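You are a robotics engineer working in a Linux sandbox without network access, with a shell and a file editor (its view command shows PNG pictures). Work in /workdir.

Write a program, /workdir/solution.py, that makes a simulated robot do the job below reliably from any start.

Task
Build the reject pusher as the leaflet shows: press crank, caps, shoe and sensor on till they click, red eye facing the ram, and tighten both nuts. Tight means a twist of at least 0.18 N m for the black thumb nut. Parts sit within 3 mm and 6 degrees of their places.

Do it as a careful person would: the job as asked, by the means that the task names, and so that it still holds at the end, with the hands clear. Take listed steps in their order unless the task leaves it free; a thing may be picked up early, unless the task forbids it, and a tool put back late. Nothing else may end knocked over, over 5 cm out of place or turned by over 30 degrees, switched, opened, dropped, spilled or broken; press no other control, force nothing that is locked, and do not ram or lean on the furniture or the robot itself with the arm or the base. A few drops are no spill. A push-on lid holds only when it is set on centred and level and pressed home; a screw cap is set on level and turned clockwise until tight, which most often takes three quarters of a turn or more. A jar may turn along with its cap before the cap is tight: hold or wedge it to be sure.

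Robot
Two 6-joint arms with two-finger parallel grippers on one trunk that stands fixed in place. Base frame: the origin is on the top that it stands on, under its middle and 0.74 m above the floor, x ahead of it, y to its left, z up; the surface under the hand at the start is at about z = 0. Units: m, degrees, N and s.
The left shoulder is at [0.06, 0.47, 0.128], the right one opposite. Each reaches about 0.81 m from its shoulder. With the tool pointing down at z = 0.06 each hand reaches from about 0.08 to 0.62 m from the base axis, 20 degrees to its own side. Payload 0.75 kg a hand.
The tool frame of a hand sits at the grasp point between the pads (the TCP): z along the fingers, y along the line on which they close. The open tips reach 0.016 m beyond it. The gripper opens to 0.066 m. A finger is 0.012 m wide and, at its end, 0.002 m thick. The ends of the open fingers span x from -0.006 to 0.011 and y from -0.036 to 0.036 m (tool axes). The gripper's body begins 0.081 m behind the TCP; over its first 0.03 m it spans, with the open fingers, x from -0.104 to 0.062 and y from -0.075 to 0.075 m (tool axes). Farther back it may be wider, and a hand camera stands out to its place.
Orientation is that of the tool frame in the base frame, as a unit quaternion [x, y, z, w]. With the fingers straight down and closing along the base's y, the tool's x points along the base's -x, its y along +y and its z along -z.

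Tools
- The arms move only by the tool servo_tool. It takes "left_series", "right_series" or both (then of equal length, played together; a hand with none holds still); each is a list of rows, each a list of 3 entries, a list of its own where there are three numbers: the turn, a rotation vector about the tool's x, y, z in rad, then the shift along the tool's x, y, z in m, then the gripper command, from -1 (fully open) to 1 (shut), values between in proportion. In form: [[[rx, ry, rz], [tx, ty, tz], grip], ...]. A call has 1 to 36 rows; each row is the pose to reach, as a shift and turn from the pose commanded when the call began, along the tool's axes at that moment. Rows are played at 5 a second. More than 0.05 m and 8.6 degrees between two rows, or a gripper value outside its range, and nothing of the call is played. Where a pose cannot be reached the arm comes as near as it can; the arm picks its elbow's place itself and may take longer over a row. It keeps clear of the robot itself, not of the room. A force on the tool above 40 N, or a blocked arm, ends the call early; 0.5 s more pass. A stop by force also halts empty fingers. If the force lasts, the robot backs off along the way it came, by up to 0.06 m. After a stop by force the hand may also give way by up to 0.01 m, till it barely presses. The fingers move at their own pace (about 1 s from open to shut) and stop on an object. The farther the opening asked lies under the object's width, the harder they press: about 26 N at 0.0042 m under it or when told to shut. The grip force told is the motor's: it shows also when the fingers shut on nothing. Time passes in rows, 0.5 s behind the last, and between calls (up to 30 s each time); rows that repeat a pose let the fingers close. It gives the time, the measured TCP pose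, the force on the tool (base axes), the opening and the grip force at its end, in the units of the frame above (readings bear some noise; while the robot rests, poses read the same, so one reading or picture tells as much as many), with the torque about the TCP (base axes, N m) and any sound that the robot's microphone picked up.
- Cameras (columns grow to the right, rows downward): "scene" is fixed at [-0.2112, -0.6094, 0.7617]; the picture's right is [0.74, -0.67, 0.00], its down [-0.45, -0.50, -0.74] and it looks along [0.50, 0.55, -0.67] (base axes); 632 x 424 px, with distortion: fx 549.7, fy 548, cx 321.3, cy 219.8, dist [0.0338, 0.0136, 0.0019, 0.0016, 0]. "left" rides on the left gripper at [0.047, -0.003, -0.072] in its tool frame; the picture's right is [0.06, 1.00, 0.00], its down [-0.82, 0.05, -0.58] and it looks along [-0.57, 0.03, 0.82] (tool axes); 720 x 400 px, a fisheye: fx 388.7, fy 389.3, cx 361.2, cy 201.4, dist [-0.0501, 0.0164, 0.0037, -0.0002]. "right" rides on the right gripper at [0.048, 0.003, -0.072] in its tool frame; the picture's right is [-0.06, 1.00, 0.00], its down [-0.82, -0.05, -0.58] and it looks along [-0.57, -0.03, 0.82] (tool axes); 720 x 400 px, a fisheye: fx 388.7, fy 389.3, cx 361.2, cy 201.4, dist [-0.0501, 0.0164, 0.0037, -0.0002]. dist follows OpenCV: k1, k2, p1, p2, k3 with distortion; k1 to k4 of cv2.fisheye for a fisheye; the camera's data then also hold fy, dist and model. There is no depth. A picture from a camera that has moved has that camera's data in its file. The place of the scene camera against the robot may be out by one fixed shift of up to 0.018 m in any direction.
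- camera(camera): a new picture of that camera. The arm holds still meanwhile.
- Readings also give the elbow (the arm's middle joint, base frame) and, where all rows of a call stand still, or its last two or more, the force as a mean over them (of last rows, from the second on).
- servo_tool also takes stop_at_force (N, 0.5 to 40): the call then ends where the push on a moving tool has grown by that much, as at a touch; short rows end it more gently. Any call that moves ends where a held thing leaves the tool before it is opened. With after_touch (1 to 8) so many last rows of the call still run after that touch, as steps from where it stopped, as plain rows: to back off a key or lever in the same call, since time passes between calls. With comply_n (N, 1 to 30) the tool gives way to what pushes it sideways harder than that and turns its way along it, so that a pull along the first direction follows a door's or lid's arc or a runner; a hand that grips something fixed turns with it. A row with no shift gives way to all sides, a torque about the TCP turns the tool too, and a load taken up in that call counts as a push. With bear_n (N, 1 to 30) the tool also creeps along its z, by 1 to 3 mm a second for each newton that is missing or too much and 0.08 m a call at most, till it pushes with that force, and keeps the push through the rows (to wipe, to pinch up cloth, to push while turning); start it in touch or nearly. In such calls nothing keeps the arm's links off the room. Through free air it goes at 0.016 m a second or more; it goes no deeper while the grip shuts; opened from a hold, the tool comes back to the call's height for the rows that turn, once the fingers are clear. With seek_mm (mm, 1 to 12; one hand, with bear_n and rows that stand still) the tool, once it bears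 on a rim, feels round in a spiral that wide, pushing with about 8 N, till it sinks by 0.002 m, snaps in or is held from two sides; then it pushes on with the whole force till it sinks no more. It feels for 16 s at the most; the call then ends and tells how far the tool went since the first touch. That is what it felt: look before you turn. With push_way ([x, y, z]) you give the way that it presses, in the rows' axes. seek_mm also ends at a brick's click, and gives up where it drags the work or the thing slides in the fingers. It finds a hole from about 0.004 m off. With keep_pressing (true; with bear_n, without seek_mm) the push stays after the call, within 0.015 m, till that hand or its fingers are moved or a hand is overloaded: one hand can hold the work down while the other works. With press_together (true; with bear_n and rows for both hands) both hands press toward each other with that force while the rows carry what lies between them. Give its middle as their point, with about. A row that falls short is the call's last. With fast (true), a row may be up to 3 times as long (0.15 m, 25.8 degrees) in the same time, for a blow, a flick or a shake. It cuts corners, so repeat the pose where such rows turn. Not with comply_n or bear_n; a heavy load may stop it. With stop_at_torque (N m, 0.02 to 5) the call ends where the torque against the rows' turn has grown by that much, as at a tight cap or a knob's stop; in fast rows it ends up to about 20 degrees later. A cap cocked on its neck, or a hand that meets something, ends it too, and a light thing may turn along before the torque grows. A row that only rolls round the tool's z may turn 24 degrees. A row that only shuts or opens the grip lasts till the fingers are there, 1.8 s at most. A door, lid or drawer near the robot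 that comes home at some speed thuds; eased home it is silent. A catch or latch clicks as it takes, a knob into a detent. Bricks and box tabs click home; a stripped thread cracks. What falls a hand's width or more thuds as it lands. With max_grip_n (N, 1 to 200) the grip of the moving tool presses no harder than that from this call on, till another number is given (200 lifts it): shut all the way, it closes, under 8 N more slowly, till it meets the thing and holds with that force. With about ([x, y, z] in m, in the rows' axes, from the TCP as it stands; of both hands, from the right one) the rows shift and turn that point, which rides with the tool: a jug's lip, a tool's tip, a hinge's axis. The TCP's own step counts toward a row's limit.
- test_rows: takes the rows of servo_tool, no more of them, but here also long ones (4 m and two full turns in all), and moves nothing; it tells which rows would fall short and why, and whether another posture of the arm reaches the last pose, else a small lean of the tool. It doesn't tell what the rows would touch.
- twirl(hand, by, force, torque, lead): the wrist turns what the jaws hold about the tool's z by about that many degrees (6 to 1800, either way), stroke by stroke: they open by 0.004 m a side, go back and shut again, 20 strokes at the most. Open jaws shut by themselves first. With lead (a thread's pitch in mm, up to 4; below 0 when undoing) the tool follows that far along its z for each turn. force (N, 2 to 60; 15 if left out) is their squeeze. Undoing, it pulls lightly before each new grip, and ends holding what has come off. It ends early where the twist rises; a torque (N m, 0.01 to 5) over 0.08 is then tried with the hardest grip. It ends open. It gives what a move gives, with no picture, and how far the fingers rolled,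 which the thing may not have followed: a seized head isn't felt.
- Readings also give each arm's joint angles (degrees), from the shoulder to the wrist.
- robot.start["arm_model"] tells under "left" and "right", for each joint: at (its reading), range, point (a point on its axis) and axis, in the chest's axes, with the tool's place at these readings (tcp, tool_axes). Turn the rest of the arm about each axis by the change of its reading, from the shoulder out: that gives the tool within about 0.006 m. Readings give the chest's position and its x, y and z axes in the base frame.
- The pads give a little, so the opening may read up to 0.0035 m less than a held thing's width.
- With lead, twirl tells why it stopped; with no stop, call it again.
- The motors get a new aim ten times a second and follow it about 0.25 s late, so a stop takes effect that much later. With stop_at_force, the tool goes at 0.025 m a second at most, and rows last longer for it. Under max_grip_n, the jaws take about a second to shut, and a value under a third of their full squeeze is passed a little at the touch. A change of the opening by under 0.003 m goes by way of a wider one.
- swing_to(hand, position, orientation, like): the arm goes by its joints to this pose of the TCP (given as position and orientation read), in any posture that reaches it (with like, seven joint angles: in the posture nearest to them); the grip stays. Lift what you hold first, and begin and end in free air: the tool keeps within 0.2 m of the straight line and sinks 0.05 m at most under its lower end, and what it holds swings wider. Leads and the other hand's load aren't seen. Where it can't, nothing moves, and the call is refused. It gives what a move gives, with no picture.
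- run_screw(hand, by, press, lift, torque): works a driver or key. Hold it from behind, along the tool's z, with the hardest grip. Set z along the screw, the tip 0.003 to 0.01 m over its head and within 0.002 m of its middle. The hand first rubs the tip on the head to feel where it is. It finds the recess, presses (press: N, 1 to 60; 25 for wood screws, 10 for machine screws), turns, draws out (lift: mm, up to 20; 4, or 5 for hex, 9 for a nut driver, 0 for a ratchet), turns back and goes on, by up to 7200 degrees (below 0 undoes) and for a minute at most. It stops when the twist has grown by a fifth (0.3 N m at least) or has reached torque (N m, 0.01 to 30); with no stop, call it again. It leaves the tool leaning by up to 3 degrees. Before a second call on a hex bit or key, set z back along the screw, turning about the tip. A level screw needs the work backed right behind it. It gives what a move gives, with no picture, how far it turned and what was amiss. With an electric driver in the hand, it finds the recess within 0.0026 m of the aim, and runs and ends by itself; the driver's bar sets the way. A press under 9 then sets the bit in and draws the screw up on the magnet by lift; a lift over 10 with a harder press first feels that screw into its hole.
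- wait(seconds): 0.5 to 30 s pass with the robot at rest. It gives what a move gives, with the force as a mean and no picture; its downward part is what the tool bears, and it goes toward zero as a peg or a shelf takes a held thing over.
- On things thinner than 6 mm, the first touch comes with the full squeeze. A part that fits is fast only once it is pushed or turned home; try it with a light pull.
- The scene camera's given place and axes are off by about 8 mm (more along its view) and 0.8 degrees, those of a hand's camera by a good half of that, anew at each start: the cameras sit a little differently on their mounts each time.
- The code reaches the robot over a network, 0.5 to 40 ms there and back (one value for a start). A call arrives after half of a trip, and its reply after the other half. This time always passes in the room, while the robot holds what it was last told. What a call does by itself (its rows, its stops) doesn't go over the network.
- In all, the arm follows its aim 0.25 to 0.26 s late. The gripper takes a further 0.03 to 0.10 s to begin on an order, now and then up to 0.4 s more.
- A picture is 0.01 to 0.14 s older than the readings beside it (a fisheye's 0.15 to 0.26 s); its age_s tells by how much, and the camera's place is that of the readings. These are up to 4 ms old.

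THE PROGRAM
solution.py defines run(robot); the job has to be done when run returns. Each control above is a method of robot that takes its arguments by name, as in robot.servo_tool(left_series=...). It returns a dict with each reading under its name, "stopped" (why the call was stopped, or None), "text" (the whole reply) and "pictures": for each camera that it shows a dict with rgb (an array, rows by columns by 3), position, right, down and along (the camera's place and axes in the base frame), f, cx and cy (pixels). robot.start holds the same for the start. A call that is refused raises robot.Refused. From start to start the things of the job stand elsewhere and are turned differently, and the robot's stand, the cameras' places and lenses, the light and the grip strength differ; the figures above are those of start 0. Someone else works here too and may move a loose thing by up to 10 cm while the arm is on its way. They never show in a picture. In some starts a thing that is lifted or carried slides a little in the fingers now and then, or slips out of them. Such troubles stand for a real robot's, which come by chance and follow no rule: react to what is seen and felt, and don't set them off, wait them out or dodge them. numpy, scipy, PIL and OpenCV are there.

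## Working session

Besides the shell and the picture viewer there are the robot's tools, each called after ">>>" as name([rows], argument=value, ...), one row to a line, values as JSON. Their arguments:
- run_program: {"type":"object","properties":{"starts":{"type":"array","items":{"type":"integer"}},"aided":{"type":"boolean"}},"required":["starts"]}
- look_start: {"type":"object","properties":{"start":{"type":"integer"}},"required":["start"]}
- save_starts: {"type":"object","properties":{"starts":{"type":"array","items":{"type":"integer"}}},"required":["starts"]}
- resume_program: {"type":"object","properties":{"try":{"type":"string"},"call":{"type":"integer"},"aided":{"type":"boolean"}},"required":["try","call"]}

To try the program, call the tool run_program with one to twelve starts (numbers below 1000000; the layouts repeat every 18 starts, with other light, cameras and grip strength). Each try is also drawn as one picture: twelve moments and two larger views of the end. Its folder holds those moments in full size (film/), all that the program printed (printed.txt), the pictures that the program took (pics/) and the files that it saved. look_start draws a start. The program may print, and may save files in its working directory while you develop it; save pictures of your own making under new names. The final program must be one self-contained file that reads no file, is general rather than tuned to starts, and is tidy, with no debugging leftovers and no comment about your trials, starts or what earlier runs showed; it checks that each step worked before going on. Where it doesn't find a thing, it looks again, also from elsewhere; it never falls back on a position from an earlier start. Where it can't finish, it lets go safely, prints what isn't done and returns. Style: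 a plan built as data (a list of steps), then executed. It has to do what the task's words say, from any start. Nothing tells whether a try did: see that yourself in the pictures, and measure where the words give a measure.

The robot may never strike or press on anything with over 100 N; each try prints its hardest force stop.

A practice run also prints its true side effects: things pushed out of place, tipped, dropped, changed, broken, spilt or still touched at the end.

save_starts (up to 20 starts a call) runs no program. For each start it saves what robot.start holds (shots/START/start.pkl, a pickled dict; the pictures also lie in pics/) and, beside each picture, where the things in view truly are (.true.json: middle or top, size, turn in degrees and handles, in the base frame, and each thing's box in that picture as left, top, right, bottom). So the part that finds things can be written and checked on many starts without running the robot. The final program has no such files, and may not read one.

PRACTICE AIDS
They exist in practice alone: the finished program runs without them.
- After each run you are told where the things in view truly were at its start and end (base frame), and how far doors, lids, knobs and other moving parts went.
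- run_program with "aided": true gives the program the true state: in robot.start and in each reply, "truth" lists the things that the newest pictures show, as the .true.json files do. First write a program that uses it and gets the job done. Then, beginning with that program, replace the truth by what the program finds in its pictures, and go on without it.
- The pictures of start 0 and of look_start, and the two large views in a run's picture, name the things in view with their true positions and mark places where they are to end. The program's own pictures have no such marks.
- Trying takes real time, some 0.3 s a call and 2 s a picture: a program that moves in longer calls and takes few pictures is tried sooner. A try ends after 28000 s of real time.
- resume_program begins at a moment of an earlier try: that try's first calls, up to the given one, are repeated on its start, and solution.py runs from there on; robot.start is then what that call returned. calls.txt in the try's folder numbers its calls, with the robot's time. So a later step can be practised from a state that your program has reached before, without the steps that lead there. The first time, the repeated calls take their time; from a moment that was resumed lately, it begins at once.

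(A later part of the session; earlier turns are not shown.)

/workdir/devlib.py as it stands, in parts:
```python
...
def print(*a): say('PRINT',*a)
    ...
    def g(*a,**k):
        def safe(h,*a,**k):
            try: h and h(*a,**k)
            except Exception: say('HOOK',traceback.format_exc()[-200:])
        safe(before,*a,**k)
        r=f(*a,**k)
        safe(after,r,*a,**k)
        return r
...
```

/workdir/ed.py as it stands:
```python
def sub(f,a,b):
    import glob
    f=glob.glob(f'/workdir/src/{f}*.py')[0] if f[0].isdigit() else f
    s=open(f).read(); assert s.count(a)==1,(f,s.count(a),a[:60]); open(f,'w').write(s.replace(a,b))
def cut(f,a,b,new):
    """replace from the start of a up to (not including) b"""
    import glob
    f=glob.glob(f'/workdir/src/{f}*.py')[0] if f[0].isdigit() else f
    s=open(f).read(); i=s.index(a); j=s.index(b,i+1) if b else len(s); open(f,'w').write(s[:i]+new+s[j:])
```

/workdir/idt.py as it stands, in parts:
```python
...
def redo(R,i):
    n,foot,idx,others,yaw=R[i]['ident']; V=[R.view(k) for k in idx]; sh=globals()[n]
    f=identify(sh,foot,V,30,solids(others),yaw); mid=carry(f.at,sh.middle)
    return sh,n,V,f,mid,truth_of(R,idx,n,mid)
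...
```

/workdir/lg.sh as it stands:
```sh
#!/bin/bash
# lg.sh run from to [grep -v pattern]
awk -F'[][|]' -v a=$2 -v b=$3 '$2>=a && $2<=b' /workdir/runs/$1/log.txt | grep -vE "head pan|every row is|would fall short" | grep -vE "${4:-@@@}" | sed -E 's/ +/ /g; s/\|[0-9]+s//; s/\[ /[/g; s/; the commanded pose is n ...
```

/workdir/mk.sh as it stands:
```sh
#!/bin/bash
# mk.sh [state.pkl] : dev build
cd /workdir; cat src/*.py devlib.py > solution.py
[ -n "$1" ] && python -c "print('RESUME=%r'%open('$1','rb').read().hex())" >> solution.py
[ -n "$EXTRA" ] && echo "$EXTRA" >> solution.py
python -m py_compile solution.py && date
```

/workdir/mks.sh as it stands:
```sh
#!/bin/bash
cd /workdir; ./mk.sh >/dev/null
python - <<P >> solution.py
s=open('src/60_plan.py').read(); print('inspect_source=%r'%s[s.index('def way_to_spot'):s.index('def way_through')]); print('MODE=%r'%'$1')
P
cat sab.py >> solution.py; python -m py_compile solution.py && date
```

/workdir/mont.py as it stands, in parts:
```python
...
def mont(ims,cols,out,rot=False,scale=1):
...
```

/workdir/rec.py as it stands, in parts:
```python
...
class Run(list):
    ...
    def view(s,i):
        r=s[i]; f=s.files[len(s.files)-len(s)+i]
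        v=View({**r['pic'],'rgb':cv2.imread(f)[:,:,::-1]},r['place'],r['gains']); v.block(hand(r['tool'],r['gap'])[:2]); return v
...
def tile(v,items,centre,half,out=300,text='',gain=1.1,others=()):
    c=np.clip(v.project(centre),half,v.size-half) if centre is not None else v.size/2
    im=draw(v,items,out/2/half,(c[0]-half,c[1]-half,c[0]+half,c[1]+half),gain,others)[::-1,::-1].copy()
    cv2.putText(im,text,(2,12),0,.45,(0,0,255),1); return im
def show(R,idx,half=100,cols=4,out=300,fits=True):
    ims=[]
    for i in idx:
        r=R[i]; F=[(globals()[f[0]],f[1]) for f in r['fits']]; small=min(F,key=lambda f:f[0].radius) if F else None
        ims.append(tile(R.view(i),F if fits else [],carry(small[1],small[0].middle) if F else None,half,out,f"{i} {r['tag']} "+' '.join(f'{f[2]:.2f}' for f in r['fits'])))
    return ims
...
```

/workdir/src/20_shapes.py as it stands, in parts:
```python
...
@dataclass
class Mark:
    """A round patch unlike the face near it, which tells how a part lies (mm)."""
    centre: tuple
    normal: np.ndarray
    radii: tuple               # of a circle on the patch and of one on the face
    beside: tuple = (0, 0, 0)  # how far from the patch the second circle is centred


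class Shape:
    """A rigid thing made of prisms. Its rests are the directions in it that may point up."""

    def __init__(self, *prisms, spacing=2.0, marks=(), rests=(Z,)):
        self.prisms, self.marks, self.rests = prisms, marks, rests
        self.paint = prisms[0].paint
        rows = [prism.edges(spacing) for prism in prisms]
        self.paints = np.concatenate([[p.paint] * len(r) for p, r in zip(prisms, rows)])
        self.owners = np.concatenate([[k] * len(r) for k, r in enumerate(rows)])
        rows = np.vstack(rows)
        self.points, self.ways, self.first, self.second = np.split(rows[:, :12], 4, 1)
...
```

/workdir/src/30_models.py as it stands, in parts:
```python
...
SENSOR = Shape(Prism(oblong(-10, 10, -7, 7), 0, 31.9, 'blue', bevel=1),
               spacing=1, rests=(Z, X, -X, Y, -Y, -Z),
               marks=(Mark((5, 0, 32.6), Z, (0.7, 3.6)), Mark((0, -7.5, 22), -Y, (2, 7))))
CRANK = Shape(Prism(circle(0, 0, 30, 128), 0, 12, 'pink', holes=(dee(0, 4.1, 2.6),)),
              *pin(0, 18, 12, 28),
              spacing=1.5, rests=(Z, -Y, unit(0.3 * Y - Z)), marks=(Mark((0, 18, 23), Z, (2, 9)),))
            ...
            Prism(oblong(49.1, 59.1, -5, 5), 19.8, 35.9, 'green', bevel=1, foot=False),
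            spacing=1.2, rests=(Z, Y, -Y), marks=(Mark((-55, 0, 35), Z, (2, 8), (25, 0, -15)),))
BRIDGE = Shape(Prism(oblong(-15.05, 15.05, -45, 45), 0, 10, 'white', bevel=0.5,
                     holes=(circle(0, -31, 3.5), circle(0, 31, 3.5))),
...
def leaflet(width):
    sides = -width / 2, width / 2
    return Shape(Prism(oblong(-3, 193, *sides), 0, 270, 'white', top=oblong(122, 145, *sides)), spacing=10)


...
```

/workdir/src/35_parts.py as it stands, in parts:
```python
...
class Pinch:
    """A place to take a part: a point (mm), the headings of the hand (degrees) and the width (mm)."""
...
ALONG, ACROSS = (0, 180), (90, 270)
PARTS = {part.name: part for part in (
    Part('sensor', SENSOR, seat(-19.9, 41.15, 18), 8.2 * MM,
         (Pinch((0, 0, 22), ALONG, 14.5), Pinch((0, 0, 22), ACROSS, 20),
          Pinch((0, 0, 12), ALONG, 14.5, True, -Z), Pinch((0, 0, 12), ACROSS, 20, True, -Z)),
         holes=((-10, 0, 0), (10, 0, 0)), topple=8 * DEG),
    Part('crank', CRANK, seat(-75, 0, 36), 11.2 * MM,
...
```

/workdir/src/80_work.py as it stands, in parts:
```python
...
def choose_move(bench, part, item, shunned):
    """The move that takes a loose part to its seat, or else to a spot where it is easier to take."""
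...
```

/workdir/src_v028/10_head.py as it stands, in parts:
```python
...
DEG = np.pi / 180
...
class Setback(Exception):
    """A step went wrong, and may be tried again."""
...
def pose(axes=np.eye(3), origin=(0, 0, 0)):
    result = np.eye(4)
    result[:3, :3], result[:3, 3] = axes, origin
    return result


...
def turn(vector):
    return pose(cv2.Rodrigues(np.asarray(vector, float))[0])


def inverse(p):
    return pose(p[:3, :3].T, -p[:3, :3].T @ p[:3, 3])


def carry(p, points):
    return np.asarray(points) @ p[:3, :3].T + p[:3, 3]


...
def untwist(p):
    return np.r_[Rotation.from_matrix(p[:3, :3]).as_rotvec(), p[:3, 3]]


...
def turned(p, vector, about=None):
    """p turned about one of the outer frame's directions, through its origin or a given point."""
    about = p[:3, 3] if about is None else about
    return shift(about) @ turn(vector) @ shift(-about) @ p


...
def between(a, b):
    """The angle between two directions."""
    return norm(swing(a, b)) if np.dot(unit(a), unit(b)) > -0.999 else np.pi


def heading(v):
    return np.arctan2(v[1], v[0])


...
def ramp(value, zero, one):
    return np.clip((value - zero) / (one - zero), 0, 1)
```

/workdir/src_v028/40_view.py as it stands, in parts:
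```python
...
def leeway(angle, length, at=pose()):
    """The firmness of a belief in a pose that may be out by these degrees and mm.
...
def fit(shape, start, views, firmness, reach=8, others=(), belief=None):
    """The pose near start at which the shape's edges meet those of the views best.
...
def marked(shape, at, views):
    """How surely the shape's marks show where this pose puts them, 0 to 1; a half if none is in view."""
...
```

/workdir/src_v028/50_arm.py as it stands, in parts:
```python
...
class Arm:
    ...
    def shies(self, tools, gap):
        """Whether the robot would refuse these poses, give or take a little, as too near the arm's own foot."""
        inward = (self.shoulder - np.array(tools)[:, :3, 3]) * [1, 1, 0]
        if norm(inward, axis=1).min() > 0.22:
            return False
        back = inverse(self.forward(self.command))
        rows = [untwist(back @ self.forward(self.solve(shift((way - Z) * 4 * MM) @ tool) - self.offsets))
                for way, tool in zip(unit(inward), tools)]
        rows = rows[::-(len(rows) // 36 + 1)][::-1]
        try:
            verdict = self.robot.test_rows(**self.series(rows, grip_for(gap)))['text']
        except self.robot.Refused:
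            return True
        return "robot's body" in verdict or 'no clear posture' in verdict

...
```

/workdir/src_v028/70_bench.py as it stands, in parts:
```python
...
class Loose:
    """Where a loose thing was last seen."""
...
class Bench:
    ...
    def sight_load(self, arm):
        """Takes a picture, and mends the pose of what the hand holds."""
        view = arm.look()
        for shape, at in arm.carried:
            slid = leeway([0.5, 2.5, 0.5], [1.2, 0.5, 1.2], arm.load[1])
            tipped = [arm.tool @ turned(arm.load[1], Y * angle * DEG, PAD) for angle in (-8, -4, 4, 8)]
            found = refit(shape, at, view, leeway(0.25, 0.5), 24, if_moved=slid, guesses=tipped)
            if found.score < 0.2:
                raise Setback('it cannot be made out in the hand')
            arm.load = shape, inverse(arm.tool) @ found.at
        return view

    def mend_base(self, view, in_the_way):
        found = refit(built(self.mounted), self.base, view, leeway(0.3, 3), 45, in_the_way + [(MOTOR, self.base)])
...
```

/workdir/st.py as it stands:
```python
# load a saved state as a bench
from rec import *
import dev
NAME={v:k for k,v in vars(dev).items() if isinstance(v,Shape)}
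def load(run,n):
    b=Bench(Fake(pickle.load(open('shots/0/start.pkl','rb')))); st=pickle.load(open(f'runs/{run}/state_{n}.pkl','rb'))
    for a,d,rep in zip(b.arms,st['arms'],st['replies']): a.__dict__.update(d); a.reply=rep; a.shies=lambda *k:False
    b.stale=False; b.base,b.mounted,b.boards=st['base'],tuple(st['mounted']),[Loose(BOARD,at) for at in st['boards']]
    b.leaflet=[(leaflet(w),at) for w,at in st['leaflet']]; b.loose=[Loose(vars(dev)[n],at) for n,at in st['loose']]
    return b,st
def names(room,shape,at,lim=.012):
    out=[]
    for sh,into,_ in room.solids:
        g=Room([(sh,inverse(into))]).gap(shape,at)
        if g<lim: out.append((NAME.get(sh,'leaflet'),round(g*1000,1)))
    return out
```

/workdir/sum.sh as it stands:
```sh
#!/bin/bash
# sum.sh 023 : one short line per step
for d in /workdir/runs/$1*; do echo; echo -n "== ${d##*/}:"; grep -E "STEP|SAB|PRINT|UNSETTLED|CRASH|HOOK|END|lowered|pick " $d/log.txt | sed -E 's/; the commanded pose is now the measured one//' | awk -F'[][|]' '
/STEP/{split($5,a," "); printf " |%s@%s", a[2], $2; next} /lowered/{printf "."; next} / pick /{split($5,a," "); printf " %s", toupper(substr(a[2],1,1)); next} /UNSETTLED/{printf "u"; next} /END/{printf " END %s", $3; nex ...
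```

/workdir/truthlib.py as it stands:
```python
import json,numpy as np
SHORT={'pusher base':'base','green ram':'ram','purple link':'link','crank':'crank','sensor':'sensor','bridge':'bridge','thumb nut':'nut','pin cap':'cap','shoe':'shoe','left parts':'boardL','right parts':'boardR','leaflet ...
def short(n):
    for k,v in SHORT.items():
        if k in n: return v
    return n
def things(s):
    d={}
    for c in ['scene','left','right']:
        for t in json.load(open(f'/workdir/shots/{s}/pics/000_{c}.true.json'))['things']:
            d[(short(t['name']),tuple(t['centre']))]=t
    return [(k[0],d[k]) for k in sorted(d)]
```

View /workdir/v/a.png

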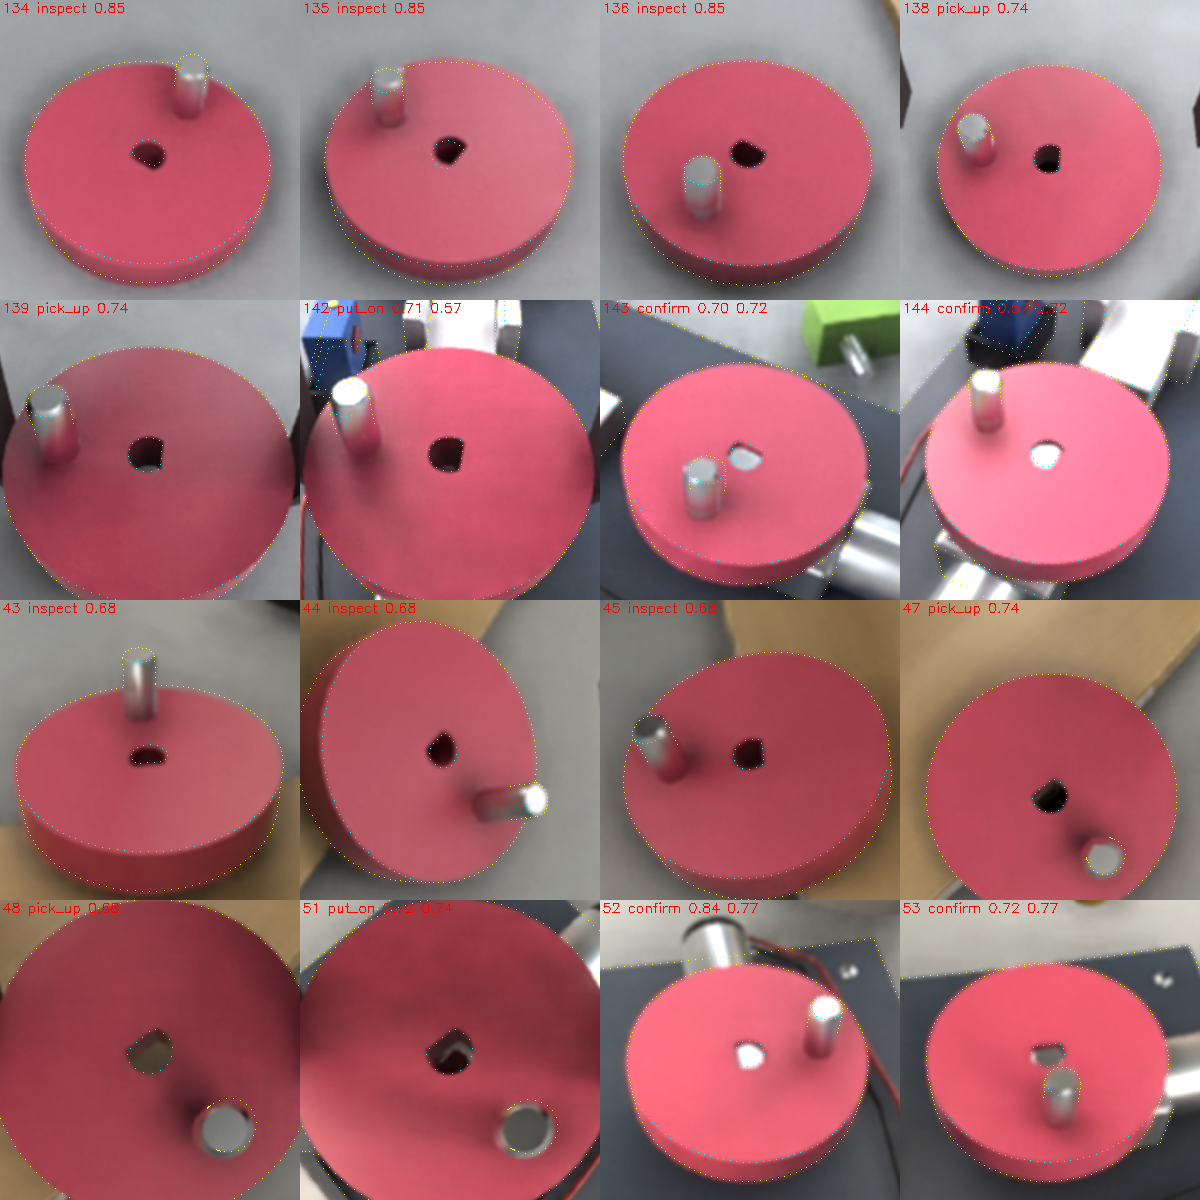

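```bash
cd /workdir && sed -n '/^def slide/,$p' src/40_view.py
```

```text
def slide(shape, guess, view, span, others=()):
    """Slides the outline of a guessed pose over the picture. Gives how well it sits at best, and where."""
    trace = Trace(shape, guess, view, others)
    usable = np.flatnonzero(trace.outline & (trace.paints != 'steel'))
    usable = usable[::len(usable) // 120 + 1]
    if len(usable) < 6:
        return 0.0, guess
    steps = np.arange(-span, span + 1, 2 if span < 20 else 3)
    moves = np.dstack(np.meshgrid(steps, steps)).reshape(-1, 2)
    total = np.zeros(len(moves))
    for paint in set(trace.paints[usable]):
        rows = usable[trace.paints[usable] == paint]
        met = sample(slopes(view, paint), trace.pixels[rows] + moves[:, None])
        total += np.sum(np.maximum(-np.einsum('mpk,pk->mp', met, trace.out[rows]), 0) ** 2, 1)
    middle, eye = trace.pixels[usable].mean(0), view.place[:3, 3]
    rays = view.rays([middle, middle + moves[total.argmax()]]) @ view.place[:3, :3].T
    distance = np.median(norm(carry(guess, trace.points) - eye, axis=1))
    return (total.max() / (len(usable) + 20),
            shift((rays[1] - rays[0]) * distance / 2) @ turned(guess, swing(*rays) / 2, eye))


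def hunt(shape, guesses, view, span, firmness, others=(), belief=None):
    """The best fit that begins within span pixels of one of the guessed poses."""
    found = sorted((slide(shape, guess, view, span, others) for guess in guesses), key=lambda item: -item[0])
    return max(fit(shape, at, [view], firmness, 8, others, belief) for _, at in found[:3])


def refit(shape, at, view, firmness, span, others=(), if_moved=None, guesses=()):
    """Mends a trusted pose, unless the picture shows plainly that the thing has moved."""
    near = fit(shape, at, [view], firmness, 8, others)
    moved = hunt(shape, [at, *guesses], view, span, firmness if if_moved is None else if_moved, others, at)
    return moved if moved.score > near.score + 0.05 + 4 / (moved.count + 1) else near


def marked(shape, at, views):
    """How surely the shape's marks show where this pose puts them, 0 to 1; a half if none is in view."""
    total, weight = 0.15, 0.3
    for view, mark in product(views, shape.marks):
        face = shift(mark.centre) @ turn(swing(Z, mark.normal))
        facing = unit(view.place[:3, 3] - carry(at, face[:3, 3] * MM)) @ at[:3, :3] @ mark.normal
        circles = carry(face, [ring(circle(0, 0, radius, 12), 0) for radius in mark.radii]) + [[0 * Z], [mark.beside]]
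        pixels = view.project(carry(at, circles * MM))
        if facing > 0.3 and view.shows(pixels).all():
            inner, outer = np.log(np.median(view.colours(pixels), 1) + 10)
            total, weight = total + facing * ramp(norm(inner - outer), 0.2, 0.5), weight + facing
    return total / weight
```

```bash
cd /workdir && cat > t.py <<'E'
from rec import *
def spun(shape,at,views,others=(),lw=.02):
    return max(fit(shape,at@turn(Z*a*DEG),views,leeway([.02,.02,5],lw),4,others) for a in range(-12,13,4)).at
for d in sorted(glob.glob('runs/02[689]*')):
    R=Run(d[5:]); out=[]
    for i,r in enumerate(R):
        for f in r['fits']:
            if f[0]=='CRANK' and r['tag'] in('put_on','confirm'):
                at=spun(CRANK,f[1],[R.view(i)]); b=[g[1] for g in r['fits'] if g[0]=='BASE'][0]
                out.append(f"{r['tag'][0]}{heading((inverse(f[1] if r['tag']=='put_on' else b)@at)[:3,0])/DEG:.1f}")
    print(d[6:].replace('start',''),*out,re.findall(r'SEAT crank s.*?\[ *\S+ +\S+ +(\S+)',open(d+'/log.txt').read()))
E
python t.py
```

```text
26_37 p0.1 p0.0 c-3.2 c-0.4 ['-0.4']
26_38 p-0.7 p-1.2 p-1.2 c0.4 c2.1 ['1.']
26_39 p-0.2 p-0.0 c0.5 c-2.2 ['-0.1']
26_43 p0.1 p-0.3 c0.8 c-0.8 ['-0.3']
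26_48 p-2.5 p0.1 c0.1 c-0.4 ['-0.3']
26_49 p0.3 p-0.1 c-3.8 c-0.5 ['-0.6']
26_50 p0.2 p0.1 c-5.7 c0.1 ['0.8']
26_53 p-1.4 p-1.2 c-2.4 c-1.3 ['-0.5']
26_59 p-0.2 p0.1 p0.1 c-1.5 c-1.4 ['-0.7']
26_70 p-0.1 p0.0 c-0.7 c-0.3 ['-0.1']
28_54 p-0.1 p0.2 c0.3 c-0.8 ['0.6']
28_55 p0.3 p0.3 c0.7 c0.1 ['0.4']
28_56 p-1.3 p-0.8 c0.2 c-0.7 ['-0.']
28_57 p-0.2 p-0.0 p-0.1 c0.2 c0.3 ['-0.3']
28_58 p0.2 p-0.0 p-0.1 c-0.1 c-0.1 ['-0.']
28_60 p-0.1 p0.1 c1.8 c-0.4 ['0.1']
28_61 p-0.3 p-0.1 p-0.1 c8.9 c-1.1 ['-0.2']
28_62 p-0.2 p-0.4 c1.2 c0.3 ['0.5']
28_63 p0.2 p0.1 c0.5 c-0.6 ['-0.3']
28_66 p-3.6 p-0.0 p-0.0 c-3.2 c-2.5 ['-2.2']
29_10 p0.1 p0.1 c1.1 c-2.1 ['-1.2']
29_11 p-4.2 p-4.5 p-3.8 c-8.7 c-6.4 ['-3.6']
29_13 p-0.1 p-0.1 c2.1 c0.5 ['0.6']
29_8 p-0.9 p-0.8 c-2.0 c-1.3 ['-1.2']
```

```bash
cd /workdir && python - <<'E'
from ed import *
sub('70','''                raise Setback('it cannot be made out in the hand')
''','''                raise Setback('it cannot be made out in the hand')
            if shape is CRANK:  # it may also have spun, which only its pin shows
                found = max(fit(shape, found.at @ turn(Z * angle * DEG), [view], leeway([0.02, 0.02, 5], 0.02), 4)
                            for angle in range(-12, 13, 4))
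''')
cut('20','class Mark:','\n\nclass Shape','''class Mark:
    """A round patch that tells how a part lies by being unlike the face near it, or like it (mm)."""
    centre: tuple
    normal: np.ndarray
    radii: tuple               # of a circle on the patch and of one on the face
    beside: tuple = (0, 0, 0)  # how far from the patch the second circle is centred
    alike: bool = False
''')
sub('40','''            total, weight = total + facing * ramp(norm(inner - outer), 0.2, 0.5), weight + facing
''','''            unlike = ramp(norm(inner - outer), 0.2, 0.5)
            total, weight = total + facing * (1 - unlike if mark.alike else unlike), weight + facing
''')
sub('30','''rests=(Z, Y, -Y), marks=(Mark((-55, 0, 35), Z, (2, 8), (25, 0, -15)),))''','''rests=(Z, Y, -Y),
            marks=(Mark((-55, 0, 35), Z, (2, 8), (25, 0, -15)), Mark((54, 0, 35), Z, (2, 8), (-25, 0, -15), True)))''')
E
cat > t.py <<'E'
from idt import *
for d in sorted(glob.glob('runs/02[89]*')):
  R=Run(d[5:])
  for i,r in enumerate(R):
   if r.get('ident',[0])[0]=='RAM':
    sh,n,V,f,mid,t=redo(R,i); out=[]
    for ax in (0*Z,X,Y,Z):
        g=fit(sh,f.at@turned(pose(),ax*np.pi,.01*Z),V,leeway(8,8),8); out.append(f'{g.score:.2f}/m{marked(sh,g.at,V):.2f}')
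    print(d[6:],i,f'{f.score:.2f} t{between(f.at[:3,2],Z)/DEG:.0f} changed {norm(untwist(inverse(f.at)@r["fits"][0][1])[:3])/DEG:.0f}',*out)
E
python t.py
```

```text
28_start54 54 0.94 t0 changed 0 0.74/m0.96 0.77/m0.50 0.77/m0.50 0.65/m0.04
28_start55 54 0.96 t5 changed 0 0.75/m0.96 0.74/m0.50 0.74/m0.50 0.64/m0.07
28_start56 54 0.73 t0 changed 0 0.65/m0.70 0.67/m0.50 0.67/m0.50 0.58/m0.30
28_start56 92 0.80 t0 changed 0 0.64/m0.97 0.64/m0.50 0.64/m0.50 0.53/m0.03
28_start57 55 0.96 t5 changed 0 0.75/m0.96 0.76/m0.50 0.76/m0.50 0.67/m0.04
28_start58 55 0.79 t0 changed 0 0.64/m0.90 0.66/m0.50 0.66/m0.50 0.55/m0.10
28_start60 66 0.90 t6 changed 0 0.71/m0.96 0.74/m0.50 0.74/m0.50 0.62/m0.05
28_start61 56 0.87 t7 changed 0 0.68/m0.96 0.73/m0.50 0.72/m0.50 0.61/m0.06
28_start62 54 0.88 t0 changed 0 0.70/m0.94 0.72/m0.50 0.72/m0.50 0.61/m0.06
28_start62 60 0.96 t0 changed 0 0.75/m0.96 0.80/m0.50 0.80/m0.50 0.67/m0.04
28_start63 55 0.96 t5 changed 0 0.75/m0.95 0.73/m0.50 0.72/m0.50 0.64/m0.05
28_start66 56 0.78 t0 changed 0 0.61/m0.97 0.65/m0.50 0.65/m0.50 0.54/m0.03
29_start10 55 0.83 t0 changed 0 0.65/m0.97 0.69/m0.50 0.69/m0.50 0.57/m0.06
29_start10 164 0.64 t91 changed 180 0.66/m0.64 0.57/m0.24 0.58/m0.76 0.60/m0.39
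29_start10 169 0.61 t90 changed 0 0.68/m0.50 0.57/m0.50 0.58/m0.50 0.61/m0.50
29_start10 175 0.96 t0 changed 0 0.76/m0.96 0.78/m0.50 0.78/m0.50 0.66/m0.04
29_start11 46 0.95 t1 changed 0 0.74/m0.95 0.80/m0.50 0.80/m0.50 0.68/m0.05
29_start11 147 0.80 t90 changed 0 0.74/m0.88 0.65/m0.50 0.65/m0.50 0.64/m0.12
29_start11 153 0.94 t0 changed 0 0.74/m0.96 0.78/m0.50 0.78/m0.50 0.67/m0.04
29_start13 46 0.77 t5 changed 0 0.62/m0.94 0.64/m0.50 0.63/m0.50 0.56/m0.06
29_start13 146 0.73 t89 changed 0 0.70/m0.76 0.60/m0.51 0.60/m0.49 0.65/m0.24
29_start13 152 0.91 t1 changed 0 0.71/m0.97 0.76/m0.50 0.75/m0.50 0.63/m0.04
29_start8 55 0.84 t1 changed 0 0.69/m0.85 0.72/m0.50 0.72/m0.50 0.61/m0.21
29_start8 167 0.74 t90 changed 0 0.68/m0.87 0.63/m0.50 0.64/m0.50 0.62/m0.13
29_start8 173 0.97 t0 changed 0 0.77/m0.96 0.83/m0.50 0.83/m0.50 0.69/m0.04
```

```bash
cd /workdir && ./mks.sh drop
```

```text
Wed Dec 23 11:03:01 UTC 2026
```

>>> run_program(starts=[0,2,5,7,16], aided=true)

```text
start 0: the program ran to its end; ended at 1335 s after 570 calls; force stops 0; side effects: none; picture: runs/030_start0/film.png
truly, at the start (base frame, m): pusher base with its motor middle [0.269, 0.033, 0.034], turned -88.0 degrees; green ram middle [0.109, 0.065, 0.018], turned 118.0 degrees; purple link middle [0.304, 0.274, 0.019], turned -90.0 degrees; white bridge middle [0.117, -0.091, 0.005], turned -14.0 degrees; pink crank disc middle [0.116, 0.207, 0.014], turned -122.0 degrees; yellow pin cap middle [0.163, -0.266, 0.007], turned -100.0 degrees; yellow pin cap middle [0.182, -0.311, 0.015], turned -156.0 degrees; black thumb nut middle [0.44, -0.316, 0.008], turned 43.0 degrees; black thumb nut middle [0.333, -0.421, 0.008], turned -17.0 degrees; pink pusher shoe middle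 [0.355, -0.284, 0.017], turned 80.0 degrees; blue sensor middle [0.461, 0.298, 0.016], turned 47.0 degrees; right parts board of the reject pusher middle [0.263, -0.246, 0.004], turned -90.0 degrees; leaflet middle [0.528, -0.041, 0.133], turned -82.0 degrees; left parts board of the reject pusher middle [0.264, 0.322, 0.008], turned -90.0 degrees
truly, at the end (base frame, m): pusher base with its motor middle [0.269, 0.033, 0.034], turned -88.0 degrees; green ram middle [0.109, 0.065, 0.018], turned 118.0 degrees; purple link middle [0.304, 0.274, 0.019], turned -90.0 degrees; white bridge middle [0.117, -0.091, 0.005], turned -14.0 degrees; pink crank disc middle [0.116, 0.207, 0.014], turned -122.0 degrees; yellow pin cap middle [0.163, -0.266, 0.007], turned -100.0 degrees; yellow pin cap middle [0.182, -0.311, 0.015], turned -156.0 degrees; black thumb nut middle [0.44, -0.316, 0.008], turned 43.0 degrees; black thumb nut middle [0.333, -0.421, 0.008], turned -17.0 degrees; pink pusher shoe middle [0.355, -0.284, 0.017], turned 80.0 degrees; blue sensor middle [0.43, 0.198, 0.007], turned -54.0 degrees; left parts board of the reject pusher middle [0.264, 0.322, 0.008], turned -90.0 degrees; right parts board of the reject pusher middle [0.263, -0.246, 0.004], turned -90.0 degrees; leaflet middle [0.528, -0.041, 0.133], turned -82.0 degrees

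start 2: the program ran to its end; ended at 3897 s after 2118 calls; force stops 0; side effects: none; picture: runs/030_start2/film.png
truly, at the start (base frame, m): pusher base with its motor middle [0.255, 0.02, 0.034], turned -87.0 degrees; green ram middle [0.389, 0.311, 0.018], turned -82.0 degrees; purple link middle [0.303, 0.266, 0.019], turned -90.0 degrees; white bridge middle [0.335, -0.419, 0.005], turned -104.0 degrees; pink crank disc middle [0.283, 0.493, 0.014], turned 100.0 degrees; yellow pin cap middle [0.15, -0.085, 0.007], turned -80.0 degrees; yellow pin cap middle [0.035, -0.248, 0.007], turned 33.0 degrees; black thumb nut middle [0.232, -0.409, 0.008], turned 28.0 degrees; black thumb nut middle [0.357, -0.093, 0.008], turned 80.0 degrees; pink pusher shoe middle [0.216, -0.286, 0.018], turned 27.0 degrees; blue sensor middle [0.257, 0.249, 0.024], turned 56.0 degrees; leaflet middle [0.517, 0.013, 0.133], turned -91.0 degrees; left parts board of the reject pusher middle [0.263, 0.314, 0.008], turned -90.0 degrees; right parts board of the reject pusher middle [0.263, -0.246, 0.004], turned -90.0 degrees
truly, at the end (base frame, m): pusher base with its motor middle [0.254, 0.02, 0.034], turned -87.0 degrees; green ram middle [0.257, -0.038, 0.046], turned -87.0 degrees; purple link middle [0.262, 0.057, 0.052], turned -100.0 degrees; white bridge middle [0.257, -0.042, 0.053], turned -87.0 degrees; pink crank disc middle [0.251, 0.095, 0.05], turned -87.0 degrees; yellow pin cap middle [0.269, 0.096, 0.063], turned 144.0 degrees; black thumb nut middle [0.226, -0.044, 0.066], turned 18.0 degrees; black thumb nut middle [0.288, -0.041, 0.066], turned -67.0 degrees; pink pusher shoe middle [0.216, -0.286, 0.018], turned 27.0 degrees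; blue sensor middle [0.294, 0.041, 0.034], turned -87.0 degrees; left parts board of the reject pusher middle [0.263, 0.314, 0.008], turned -90.0 degrees; right parts board of the reject pusher middle [0.263, -0.246, 0.004], turned -90.0 degrees; leaflet middle [0.517, 0.013, 0.133], turned -91.0 degrees

start 5: the program ran to its end; ended at 2590 s after 1656 calls; force stops 0; side effects: none; picture: runs/030_start5/film.png
truly, at the start (base frame, m): pusher base with its motor middle [0.281, 0.029, 0.034], turned -82.0 degrees; green ram middle [0.313, 0.432, 0.025], turned 64.0 degrees; purple link middle [0.309, 0.269, 0.019], turned -93.0 degrees; white bridge middle [0.126, -0.112, 0.005], turned 26.0 degrees; pink crank disc middle [0.071, 0.308, 0.014], turned -77.0 degrees; yellow pin cap middle [0.401, -0.145, 0.009], turned 161.0 degrees; yellow pin cap middle [0.362, -0.329, 0.007], turned -167.0 degrees; black thumb nut middle [0.468, -0.236, 0.008], turned -42.0 degrees; black thumb nut middle [0.053, -0.206, 0.008], turned -74.0 degrees; pink pusher shoe middle [0.215, -0.208, 0.018], turned -166.0 degrees; blue sensor middle [0.143, 0.145, 0.016], turned 1.0 degrees; leaflet middle [0.522, 0.045, 0.133], turned -90.0 degrees; left parts board of the reject pusher middle [0.272, 0.32, 0.008], turned -93.0 degrees; right parts board of the reject pusher middle [0.263, -0.246, 0.004], turned -90.0 degrees
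truly, at the end (base frame, m): pusher base with its motor middle [0.278, 0.027, 0.034], turned -84.0 degrees; green ram middle [0.284, -0.03, 0.046], turned -84.0 degrees; purple link middle [0.284, 0.064, 0.052], turned -96.0 degrees; white bridge middle [0.285, -0.034, 0.053], turned -84.0 degrees; pink crank disc middle [0.27, 0.102, 0.05], turned -84.0 degrees; yellow pin cap middle [0.288, 0.104, 0.063], turned 46.0 degrees; yellow pin cap middle [0.279, 0.025, 0.063], turned -111.0 degrees; black thumb nut middle [0.316, -0.031, 0.066], turned 176.0 degrees; black thumb nut middle [0.254, -0.038, 0.066], turned -151.0 degrees; pink pusher shoe middle [0.29, -0.091, 0.058], turned -84.0 degrees; blue sensor middle [0.317, 0.052, 0.034], turned -84.0 degrees; left parts board of the reject pusher middle [0.272, 0.32, 0.008], turned -93.0 degrees; right parts board of the reject pusher middle [0.263, -0.246, 0.004], turned -90.0 degrees; leaflet middle [0.522, 0.045, 0.133], turned -90.0 degrees

start 7: the program ran to its end; ended at 1937 s after 1123 calls; force stops 0; side effects: none; picture: runs/030_start7/film.png
truly, at the start (base frame, m): pusher base with its motor middle [0.212, -0.011, 0.034], turned -90.0 degrees; green ram middle [0.114, 0.194, 0.025], turned 6.0 degrees; purple link middle [0.244, 0.227, 0.019], turned -78.0 degrees; white bridge middle [0.245, -0.286, 0.013], turned -98.0 degrees; pink crank disc middle [0.131, 0.28, 0.022], turned 93.0 degrees; yellow pin cap middle [0.33, -0.299, 0.007], turned 92.0 degrees; yellow pin cap middle [0.284, -0.386, 0.015], turned -92.0 degrees; black thumb nut middle [0.321, -0.146, 0.008], turned -25.0 degrees; black thumb nut middle [0.136, -0.238, 0.016], turned -38.0 degrees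; pink pusher shoe middle [0.087, -0.121, 0.01], turned 33.0 degrees; blue sensor middle [0.378, 0.285, 0.016], turned -51.0 degrees; leaflet middle [0.466, -0.094, 0.133], turned -93.0 degrees; left parts board of the reject pusher middle [0.195, 0.266, 0.008], turned -78.0 degrees; right parts board of the reject pusher middle [0.208, -0.288, 0.004], turned -87.0 degrees
truly, at the end (base frame, m): pusher base with its motor middle [0.212, -0.011, 0.034], turned -90.0 degrees; green ram middle [0.212, -0.069, 0.046], turned -90.0 degrees; purple link middle [0.221, 0.024, 0.052], turned -103.0 degrees; white bridge middle [0.212, -0.073, 0.053], turned -90.0 degrees; pink crank disc middle [0.212, 0.064, 0.05], turned -91.0 degrees; yellow pin cap middle [0.23, 0.063, 0.063], turned -103.0 degrees; yellow pin cap middle [0.212, -0.014, 0.063], turned 71.0 degrees; black thumb nut middle [0.243, -0.073, 0.066], turned 6.0 degrees; black thumb nut middle [0.181, -0.073, 0.066], turned -84.0 degrees; pink pusher shoe middle [0.212, -0.13, 0.058], turned -90.0 degrees; blue sensor middle [0.253, 0.009, 0.034], turned -90.0 degrees; right parts board of the reject pusher middle [0.208, -0.288, 0.004], turned -87.0 degrees; left parts board of the reject pusher middle [0.195, 0.266, 0.008], turned -78.0 degrees; leaflet middle [0.466, -0.094, 0.133], turned -93.0 degrees

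start 16: the program ran to its end; ended at 3769 s after 2354 calls; force stops 0; side effects: none; picture: runs/030_start16/film.png
truly, at the start (base frame, m): pusher base with its motor middle [0.149, -0.014, 0.034], turned 79.0 degrees; green ram middle [0.034, 0.199, 0.018], turned 18.0 degrees; purple link middle [0.303, 0.216, 0.019], turned -90.0 degrees; white bridge middle [0.173, -0.227, 0.011], turned 180.0 degrees; pink crank disc middle [0.111, 0.333, 0.014], turned 95.0 degrees; yellow pin cap middle [0.368, -0.272, 0.007], turned 152.0 degrees; yellow pin cap middle [0.376, -0.161, 0.007], turned -66.0 degrees; black thumb nut middle [0.372, 0.021, 0.008], turned -118.0 degrees; black thumb nut middle [0.244, -0.459, 0.008], turned 82.0 degrees; pink pusher shoe middle [0.356, -0.365, 0.016], turned -78.0 degrees; blue sensor middle [0.219, 0.439, 0.016], turned 154.0 degrees; leaflet middle [0.507, -0.07, 0.133], turned -90.0 degrees; left parts board of the reject pusher middle [0.263, 0.264, 0.008], turned -90.0 degrees; right parts board of the reject pusher middle [0.263, -0.296, 0.004], turned -90.0 degrees
truly, at the end (base frame, m): pusher base with its motor middle [0.149, -0.013, 0.034], turned 79.0 degrees; green ram middle [0.161, 0.045, 0.046], turned 79.0 degrees; purple link middle [0.134, -0.046, 0.052], turned -114.0 degrees; white bridge middle [0.161, 0.048, 0.053], turned -101.0 degrees; pink crank disc middle [0.134, -0.087, 0.05], turned 78.0 degrees; yellow pin cap middle [0.15, -0.009, 0.063], turned 47.0 degrees; yellow pin cap middle [0.117, -0.083, 0.063], turned 164.0 degrees; black thumb nut middle [0.13, 0.054, 0.066], turned -95.0 degrees; black thumb nut middle [0.191, 0.042, 0.066], turned -20.0 degrees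; pink pusher shoe middle [0.172, 0.105, 0.058], turned 79.0 degrees; blue sensor middle [0.105, -0.025, 0.034], turned 79.0 degrees; right parts board of the reject pusher middle [0.263, -0.296, 0.004], turned -90.0 degrees; left parts board of the reject pusher middle [0.263, 0.264, 0.008], turned -90.0 degrees; leaflet middle [0.507, -0.07, 0.133], turned -90.0 degrees
```

```bash
cd /workdir && ./sum.sh 030 | sed -E 's/ +/ /g'
```

```text
== 030_start0: |survey@0 L
 !![87 p37] SAB drop sensor |sensor@93
 !![167 p72] PRINT sensor: no hand can get at it 
 !![246 p107] PRINT sensor: no hand can get at it 
 !![325 p142] PRINT sensor: no hand can get at it 
 !![405 p177] PRINT sensor: no hand can get at it 
 !![484 p212] PRINT sensor: no hand can get at it 
 !![564 p247] PRINT sensor: no hand can get at it 
 !![570 p247] PRINT Not done: sensor, crank, ram, bridge, first nut, second nut, link, crank cap, ram cap, shoe END 1334s
== 030_start16: |survey@0 L. R
 !![141 p43] SAB drop sensor |sensor@147 R. L. R
 !![667 p97] SAB drop crank |crank@674 R. |ram@778 L. R
 !![856 p157] SAB drop bridge |bridge@862
 !![936 p192] PRINT bridge: it is not where it was seen R. L
 !![1074 p240] SAB drop first nut |first@1081 L. R. L
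 !![1505 p305] SAB drop second nut |second@1512 L... L
 !![1757 p363] SAB drop link |link@1764 L. R
 !![1905 p413] SAB drop crank cap |crank@1912 R. R. R. R
 !![2084 p473] SAB drop ram cap |ram@2091 R. R
 !![2217 p521] SAB drop shoe |shoe@2224 R.. END 3769s
== 030_start2: |survey@0 L
 !![88 p37] SAB drop sensor |sensor@94 L. L. L
 !![367 p91] SAB drop crank |crank@374 L. L
 !![494 p139] SAB drop ram |ram@501 L. R
 !![638 p189] SAB drop bridge |bridge@644 R. R
 !![768 p237] SAB drop first nut |first@775 R. R. R... R. R
 !![1247 p314] SAB drop second nut |second@1254 R. L
 !![1466 p370] SAB drop link |link@1473 L. |crank@1591 L. R
 !![1681 p430] SAB drop ram cap |ram@1687
 !![1753 p462] PRINT ram cap: it was not found 
 !![1825 p494] PRINT ram cap: it was not found 
 !![1897 p526] PRINT ram cap: it was not found 
 !![1969 p558] PRINT ram cap: it was not found 
 !![2041 p590] PRINT ram cap: it was not found 
 !![2112 p622] PRINT ram cap: it was not found 
 !![2118 p622] PRINT Not done: ram cap, shoe END 3896s
== 030_start5: |survey@0 L
 !![86 p37] SAB drop sensor |sensor@92 L. L
 !![566 p85] SAB drop crank |crank@573 L. |ram@679 L. R
 !![758 p145] SAB drop bridge |bridge@765 R. |first@874 R.u.. R
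 !![1049 p213] SAB drop second nut |second@1056 R. L
 !![1258 p268] SAB drop link |link@1265 L. R. L
 !![1438 p324] SAB drop crank cap |crank@1445
 !![1514 p357] PRINT crank cap: the left arm fell short 
 !![1524 p358] PRINT crank cap: the left arm fell short 
 !![1533 p359] PRINT crank cap: the left arm fell short L. |ram@1579 R. |shoe@1620 R. END 2590s
== 030_start7: |survey@0 L
 !![86 p37] SAB drop sensor |sensor@92 L. L
 !![366 p85] SAB drop crank |crank@373 L. |ram@476 L. |bridge@530 R. |first@567 R... |second@702 R. |link@813 L. |crank@861 R.. R
 !![932 p216] SAB drop ram cap |ram@938 R. R. R. |shoe@1090 R. END 1937s
```

```bash
cd /workdir && python - <<'E'
from rec import *
for d in sorted(glob.glob('runs/030*')):
    R=pickle.load(open(d+'/log.pkl','rb')); out=[]
    for m in re.finditer(r'p(\d+)\] SAB drop (.*?) \[(.*)\]',open(d+'/log.txt').read()):
        i,n,p=int(m[1]),m[2].split()[-1],np.array(m[3].split(),float)
        T=[t for r in R[i+1:i+33] for t in r['truth'] if n in t['name'] and 'board' not in t['name']]
        t=min(T,key=lambda t:norm(np.array(t['centre'][:2])*1000-p[:2]))
        out.append(f"{n} h{p[2]:.0f} d{norm(np.array(t['centre'][:2])*1000-p[:2]):.0f} t{t['tilt']} z{t['centre'][2]*1000:.0f}")
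    print(d[9:],' | '.join(out))
E
./lg.sh 030_start0 93 170 refit; ./lg.sh 030_start5 1445 1545 refit | cut -c1-200; ./lg.sh 030_start2 1675 1753 refit
```

```text
start0 sensor h137 d105 t90 z7
start16 sensor h90 d5 t0 z44 | crank h88 d8 t0 z14 | bridge h116 d63 t0 z5 | nut h96 d64 t42 z10 | nut h89 d6 t0 z8 | link h94 d24 t12 z15 | cap h91 d66 t180 z7 | cap h90 d4 t0 z7 | shoe h95 d12 t0 z10
start2 sensor h101 d68 t90 z10 | crank h46 d7 t0 z22 | ram h99 d5 t0 z18 | bridge h97 d13 t0 z5 | nut h90 d103 t90 z12 | nut h91 d1 t0 z8 | link h91 d5 t0 z19 | cap h86 d141 t88 z9
start5 sensor h97 d5 t0 z16 | crank h106 d4 t0 z14 | bridge h92 d4 t0 z5 | nut h75 d3 t0 z8 | link h97 d5 t1 z19 | cap h92 d188 t0 z7
start7 sensor h93 d7 t0 z16 | crank h92 d2 t0 z22 | cap h106 d148 t180 z7
[93|p37] STEP sensor cpu 55 rss 220 11:09:10
[160|p69] stock SENSOR[426 199 10] CRANK[113 208 15] RAM[106 65 19] BRIDGE[114 -90 5] NUT[330 -421 6] NUT[438 -315 6] LINK[301 274 20] CAP[161 -265 7] CAP[179 -311 13] SH
[167|p72] identify SENSOR 0.71 marks 0.80 tilt 90 yaw -54 [427.5 197.6 8.8] foot 1.8 3
[167|p72] PRINT sensor: no hand can get at it
[167|p72] free_hands
[1445|p324] STEP crank cap cpu 253 rss 241 11:36:38
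[1511|p356] stock CAP[365 -324 2] CAP[-43 133 10] SHOE[215 -203 15] 2 boards; base [-83.4 276. 31.4]
[1514|p357] ~ left hand out of reach, approached as far as the arm can: row 14 (row 14: the arm would meet the robot's body; short by 0.005 m and 6.0 degrees)
[1514|p357] PRINT crank cap: the left arm fell short
[1514|p357] free_hands
[1524|p358] ~ left hand out of reach, approached as far as the arm can: row 31 (row 31: the arm would meet the robot's body; short by 0.006 m and 0.0 degrees)
[1524|p358] PRINT crank cap: the left arm fell short
[1524|p358] free_hands
[1533|p359] ~ left hand out of reach, approached as far as the arm can: row 22 (row 22: the arm would meet the robot's body; short by 0.004 m and 2.0 degrees)
[1533|p359] PRINT crank cap: the left arm fell short
[1533|p359] free_hands
[1680|p430] held [-0. -0. -0. -0.9 -0. 0.6] gap 0.0165 33.4
[1681|p430] SAB drop ram cap [35.6 -251.7 86.3]
[1682|p430] ~ heard: thud
[1682|p430] free_hands
[1687|p430] STEP ram cap cpu 338 rss 247 11:44:10
[1753|p462] stock SHOE[217 -287 16] 2 boards; base [-86.4 248.6 19.4]
[1753|p462] PRINT ram cap: it was not found
[1753|p462] free_hands
```

```bash
cd /workdir && python - <<'E'
from rec import *
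R=Run('030_start2'); I=[(i,t) for i in range(431,527) for t in R[i]['truth'] if 'cap' in t['name'] and t['centre'][2]<.03]
print([i for i,t in I],I[0][1]['centre'])
p=np.array(I[0][1]['centre']); ims=[tile(R.view(i),[],p,150,300,str(i)) for i,_ in I[:4]]
R=Run('030_start0'); ims+=show(R,[70,71,72],200)
R=Run('030_start5'); ims+=show(R,[357],200)
mont(ims,4,'v/a.png')
E
```

```text
[431, 432, 433, 434, 435, 436, 437, 438, 439, 440, 441, 442, 443, 444, 445, 446, 447, 448, 449, 450, 451, 452, 453, 454, 455, 456, 457, 458, 459, 460, 461, 462, 463, 464, 465, 466, 467, 468, 469, 470, 471, 472, 473, 474, 475, 476, 477, 478, 479, 480, 481, 482, 483, 484, 485, 486, 487, 488, 489, 490, 491, 492, 493, 494, 495, 496, 497, 498, 499, 500, 501, 502, 503, 504, 505, 506, 507, 508, 509, 510, 511, 512, 513, 514, 515, 516, 517, 518, 519, 520, 521, 522, 523, 524, 525, 526] [0.071, -0.388, 0.009]
```

View /workdir/v/a.png

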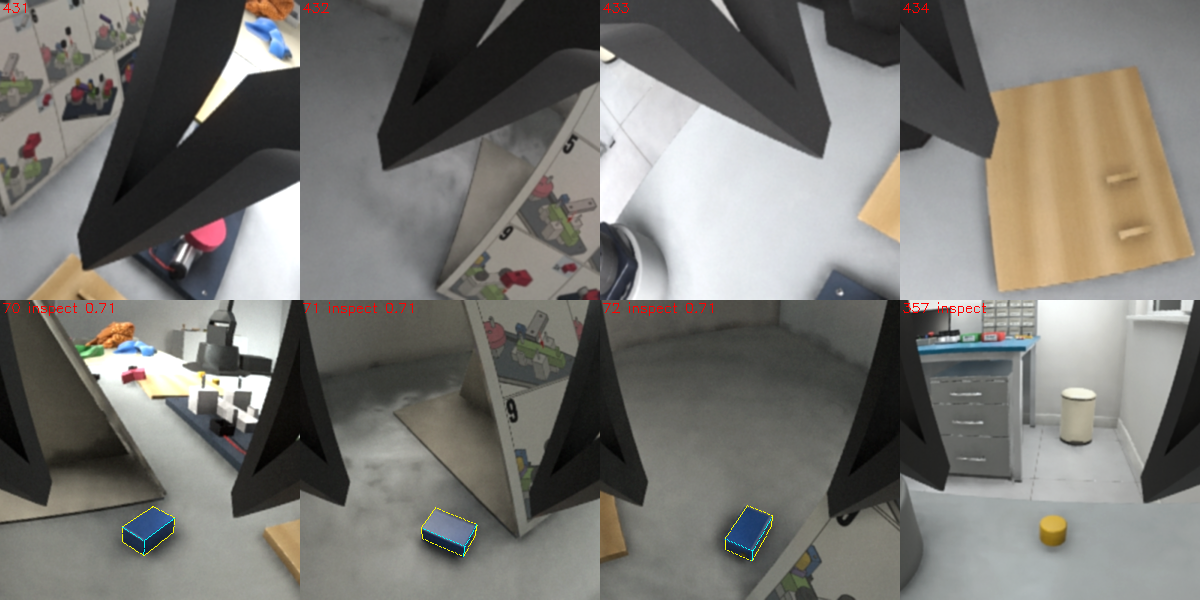

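```bash
cd /workdir && python - <<'E'
from ed import *
sub('35','''Pinch((0, 0, 12), ACROSS, 20, True, -Z)),
''','''Pinch((0, 0, 12), ACROSS, 20, True, -Z),
          Pinch((0, 1, 16), ALONG, 32, True, Y), Pinch((0, -1, 16), ALONG, 32, True, -Y)),
''')
sub('50','''as too near the arm's own foot."""
        inward = (self.shoulder - np.array(tools)[:, :3, 3]) * [1, 1, 0]
        if norm(inward, axis=1).min() > 0.22:
''','''as too near its own stand."""
        places = np.array(tools)[:, :3, 3]
        inward = (self.shoulder - places) * [1, 1, 0]
        if norm(inward, axis=1).min() > 0.22 and places[:, 0].min() > 0.08:
''')
E
cat > t.py <<'E'
from st import *
b,st=load('030_start0',93); R=Run('030_start0'); it=Loose(SENSOR,R[72]['fits'][0][1]); b.loose.append(it)
print(b.leaflet[0][0].most,carry(inverse(b.leaflet[0][1]),carry(it.at,SENSOR.middle)))
m=choose_move(b,PARTS['sensor'],it,()); print(m.arm.side,m.grip.width,m.opening,between((it.at@m.grip.at)[:3,2],-Z)/DEG,m.rest[:3,2:].T)
E
python t.py; ./lg.sh 030_start16 850 1020 refit | cut -c1-150
```

```text
[0.19 0.22 0.27] [0.03 0.25 0.01]
left 0.032 0.052000000000000005 29.997100061753667 [[ 1.   -0.02 -0.  ]
 [ 0.44  0.3   0.01]]
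[855|p157] held [0. 0. -0. 0. -0.2 -0.6] gap 0.0289 29.9
[856|p157] SAB drop bridge [174.7 -134.4 116.1]
[857|p157] free_hands
[862|p157] STEP bridge cpu 176 rss 232 11:22:40
[929|p189] stock BRIDGE[242 -145 5] NUT[246 -463 7] NUT[377 20 10] LINK[311 213 17] CAP[381 -165 7] CAP[371 -277 7] SHOE[358 -369 17] 2 boards; base [
[936|p192] identify BRIDGE 0.05 marks 0.18 tilt 0 yaw -177 [237.9 -145.3 23.9] foot 18.9 3
[936|p192] PRINT bridge: it is not where it was seen
[936|p192] free_hands
[1009|p224] stock BRIDGE[314 -125 5] NUT[246 -462 8] NUT[379 18 8] LINK[311 213 19] CAP[382 -165 5] CAP[371 -277 8] SHOE[358 -369 17] 2 boards; base [
[1016|p227] identify BRIDGE 1.10 marks 0.97 tilt 0 yaw 4 [313.9 -124.7 6. ] foot 1.0 3
[1016|p227] pick right w30 open50 lean0 cost0.0 q [54. 24. 97.9 -0. 58.1 -40.5] -> seat [78.5 38.2 63.4 -0. 78.4 -89.5]
```

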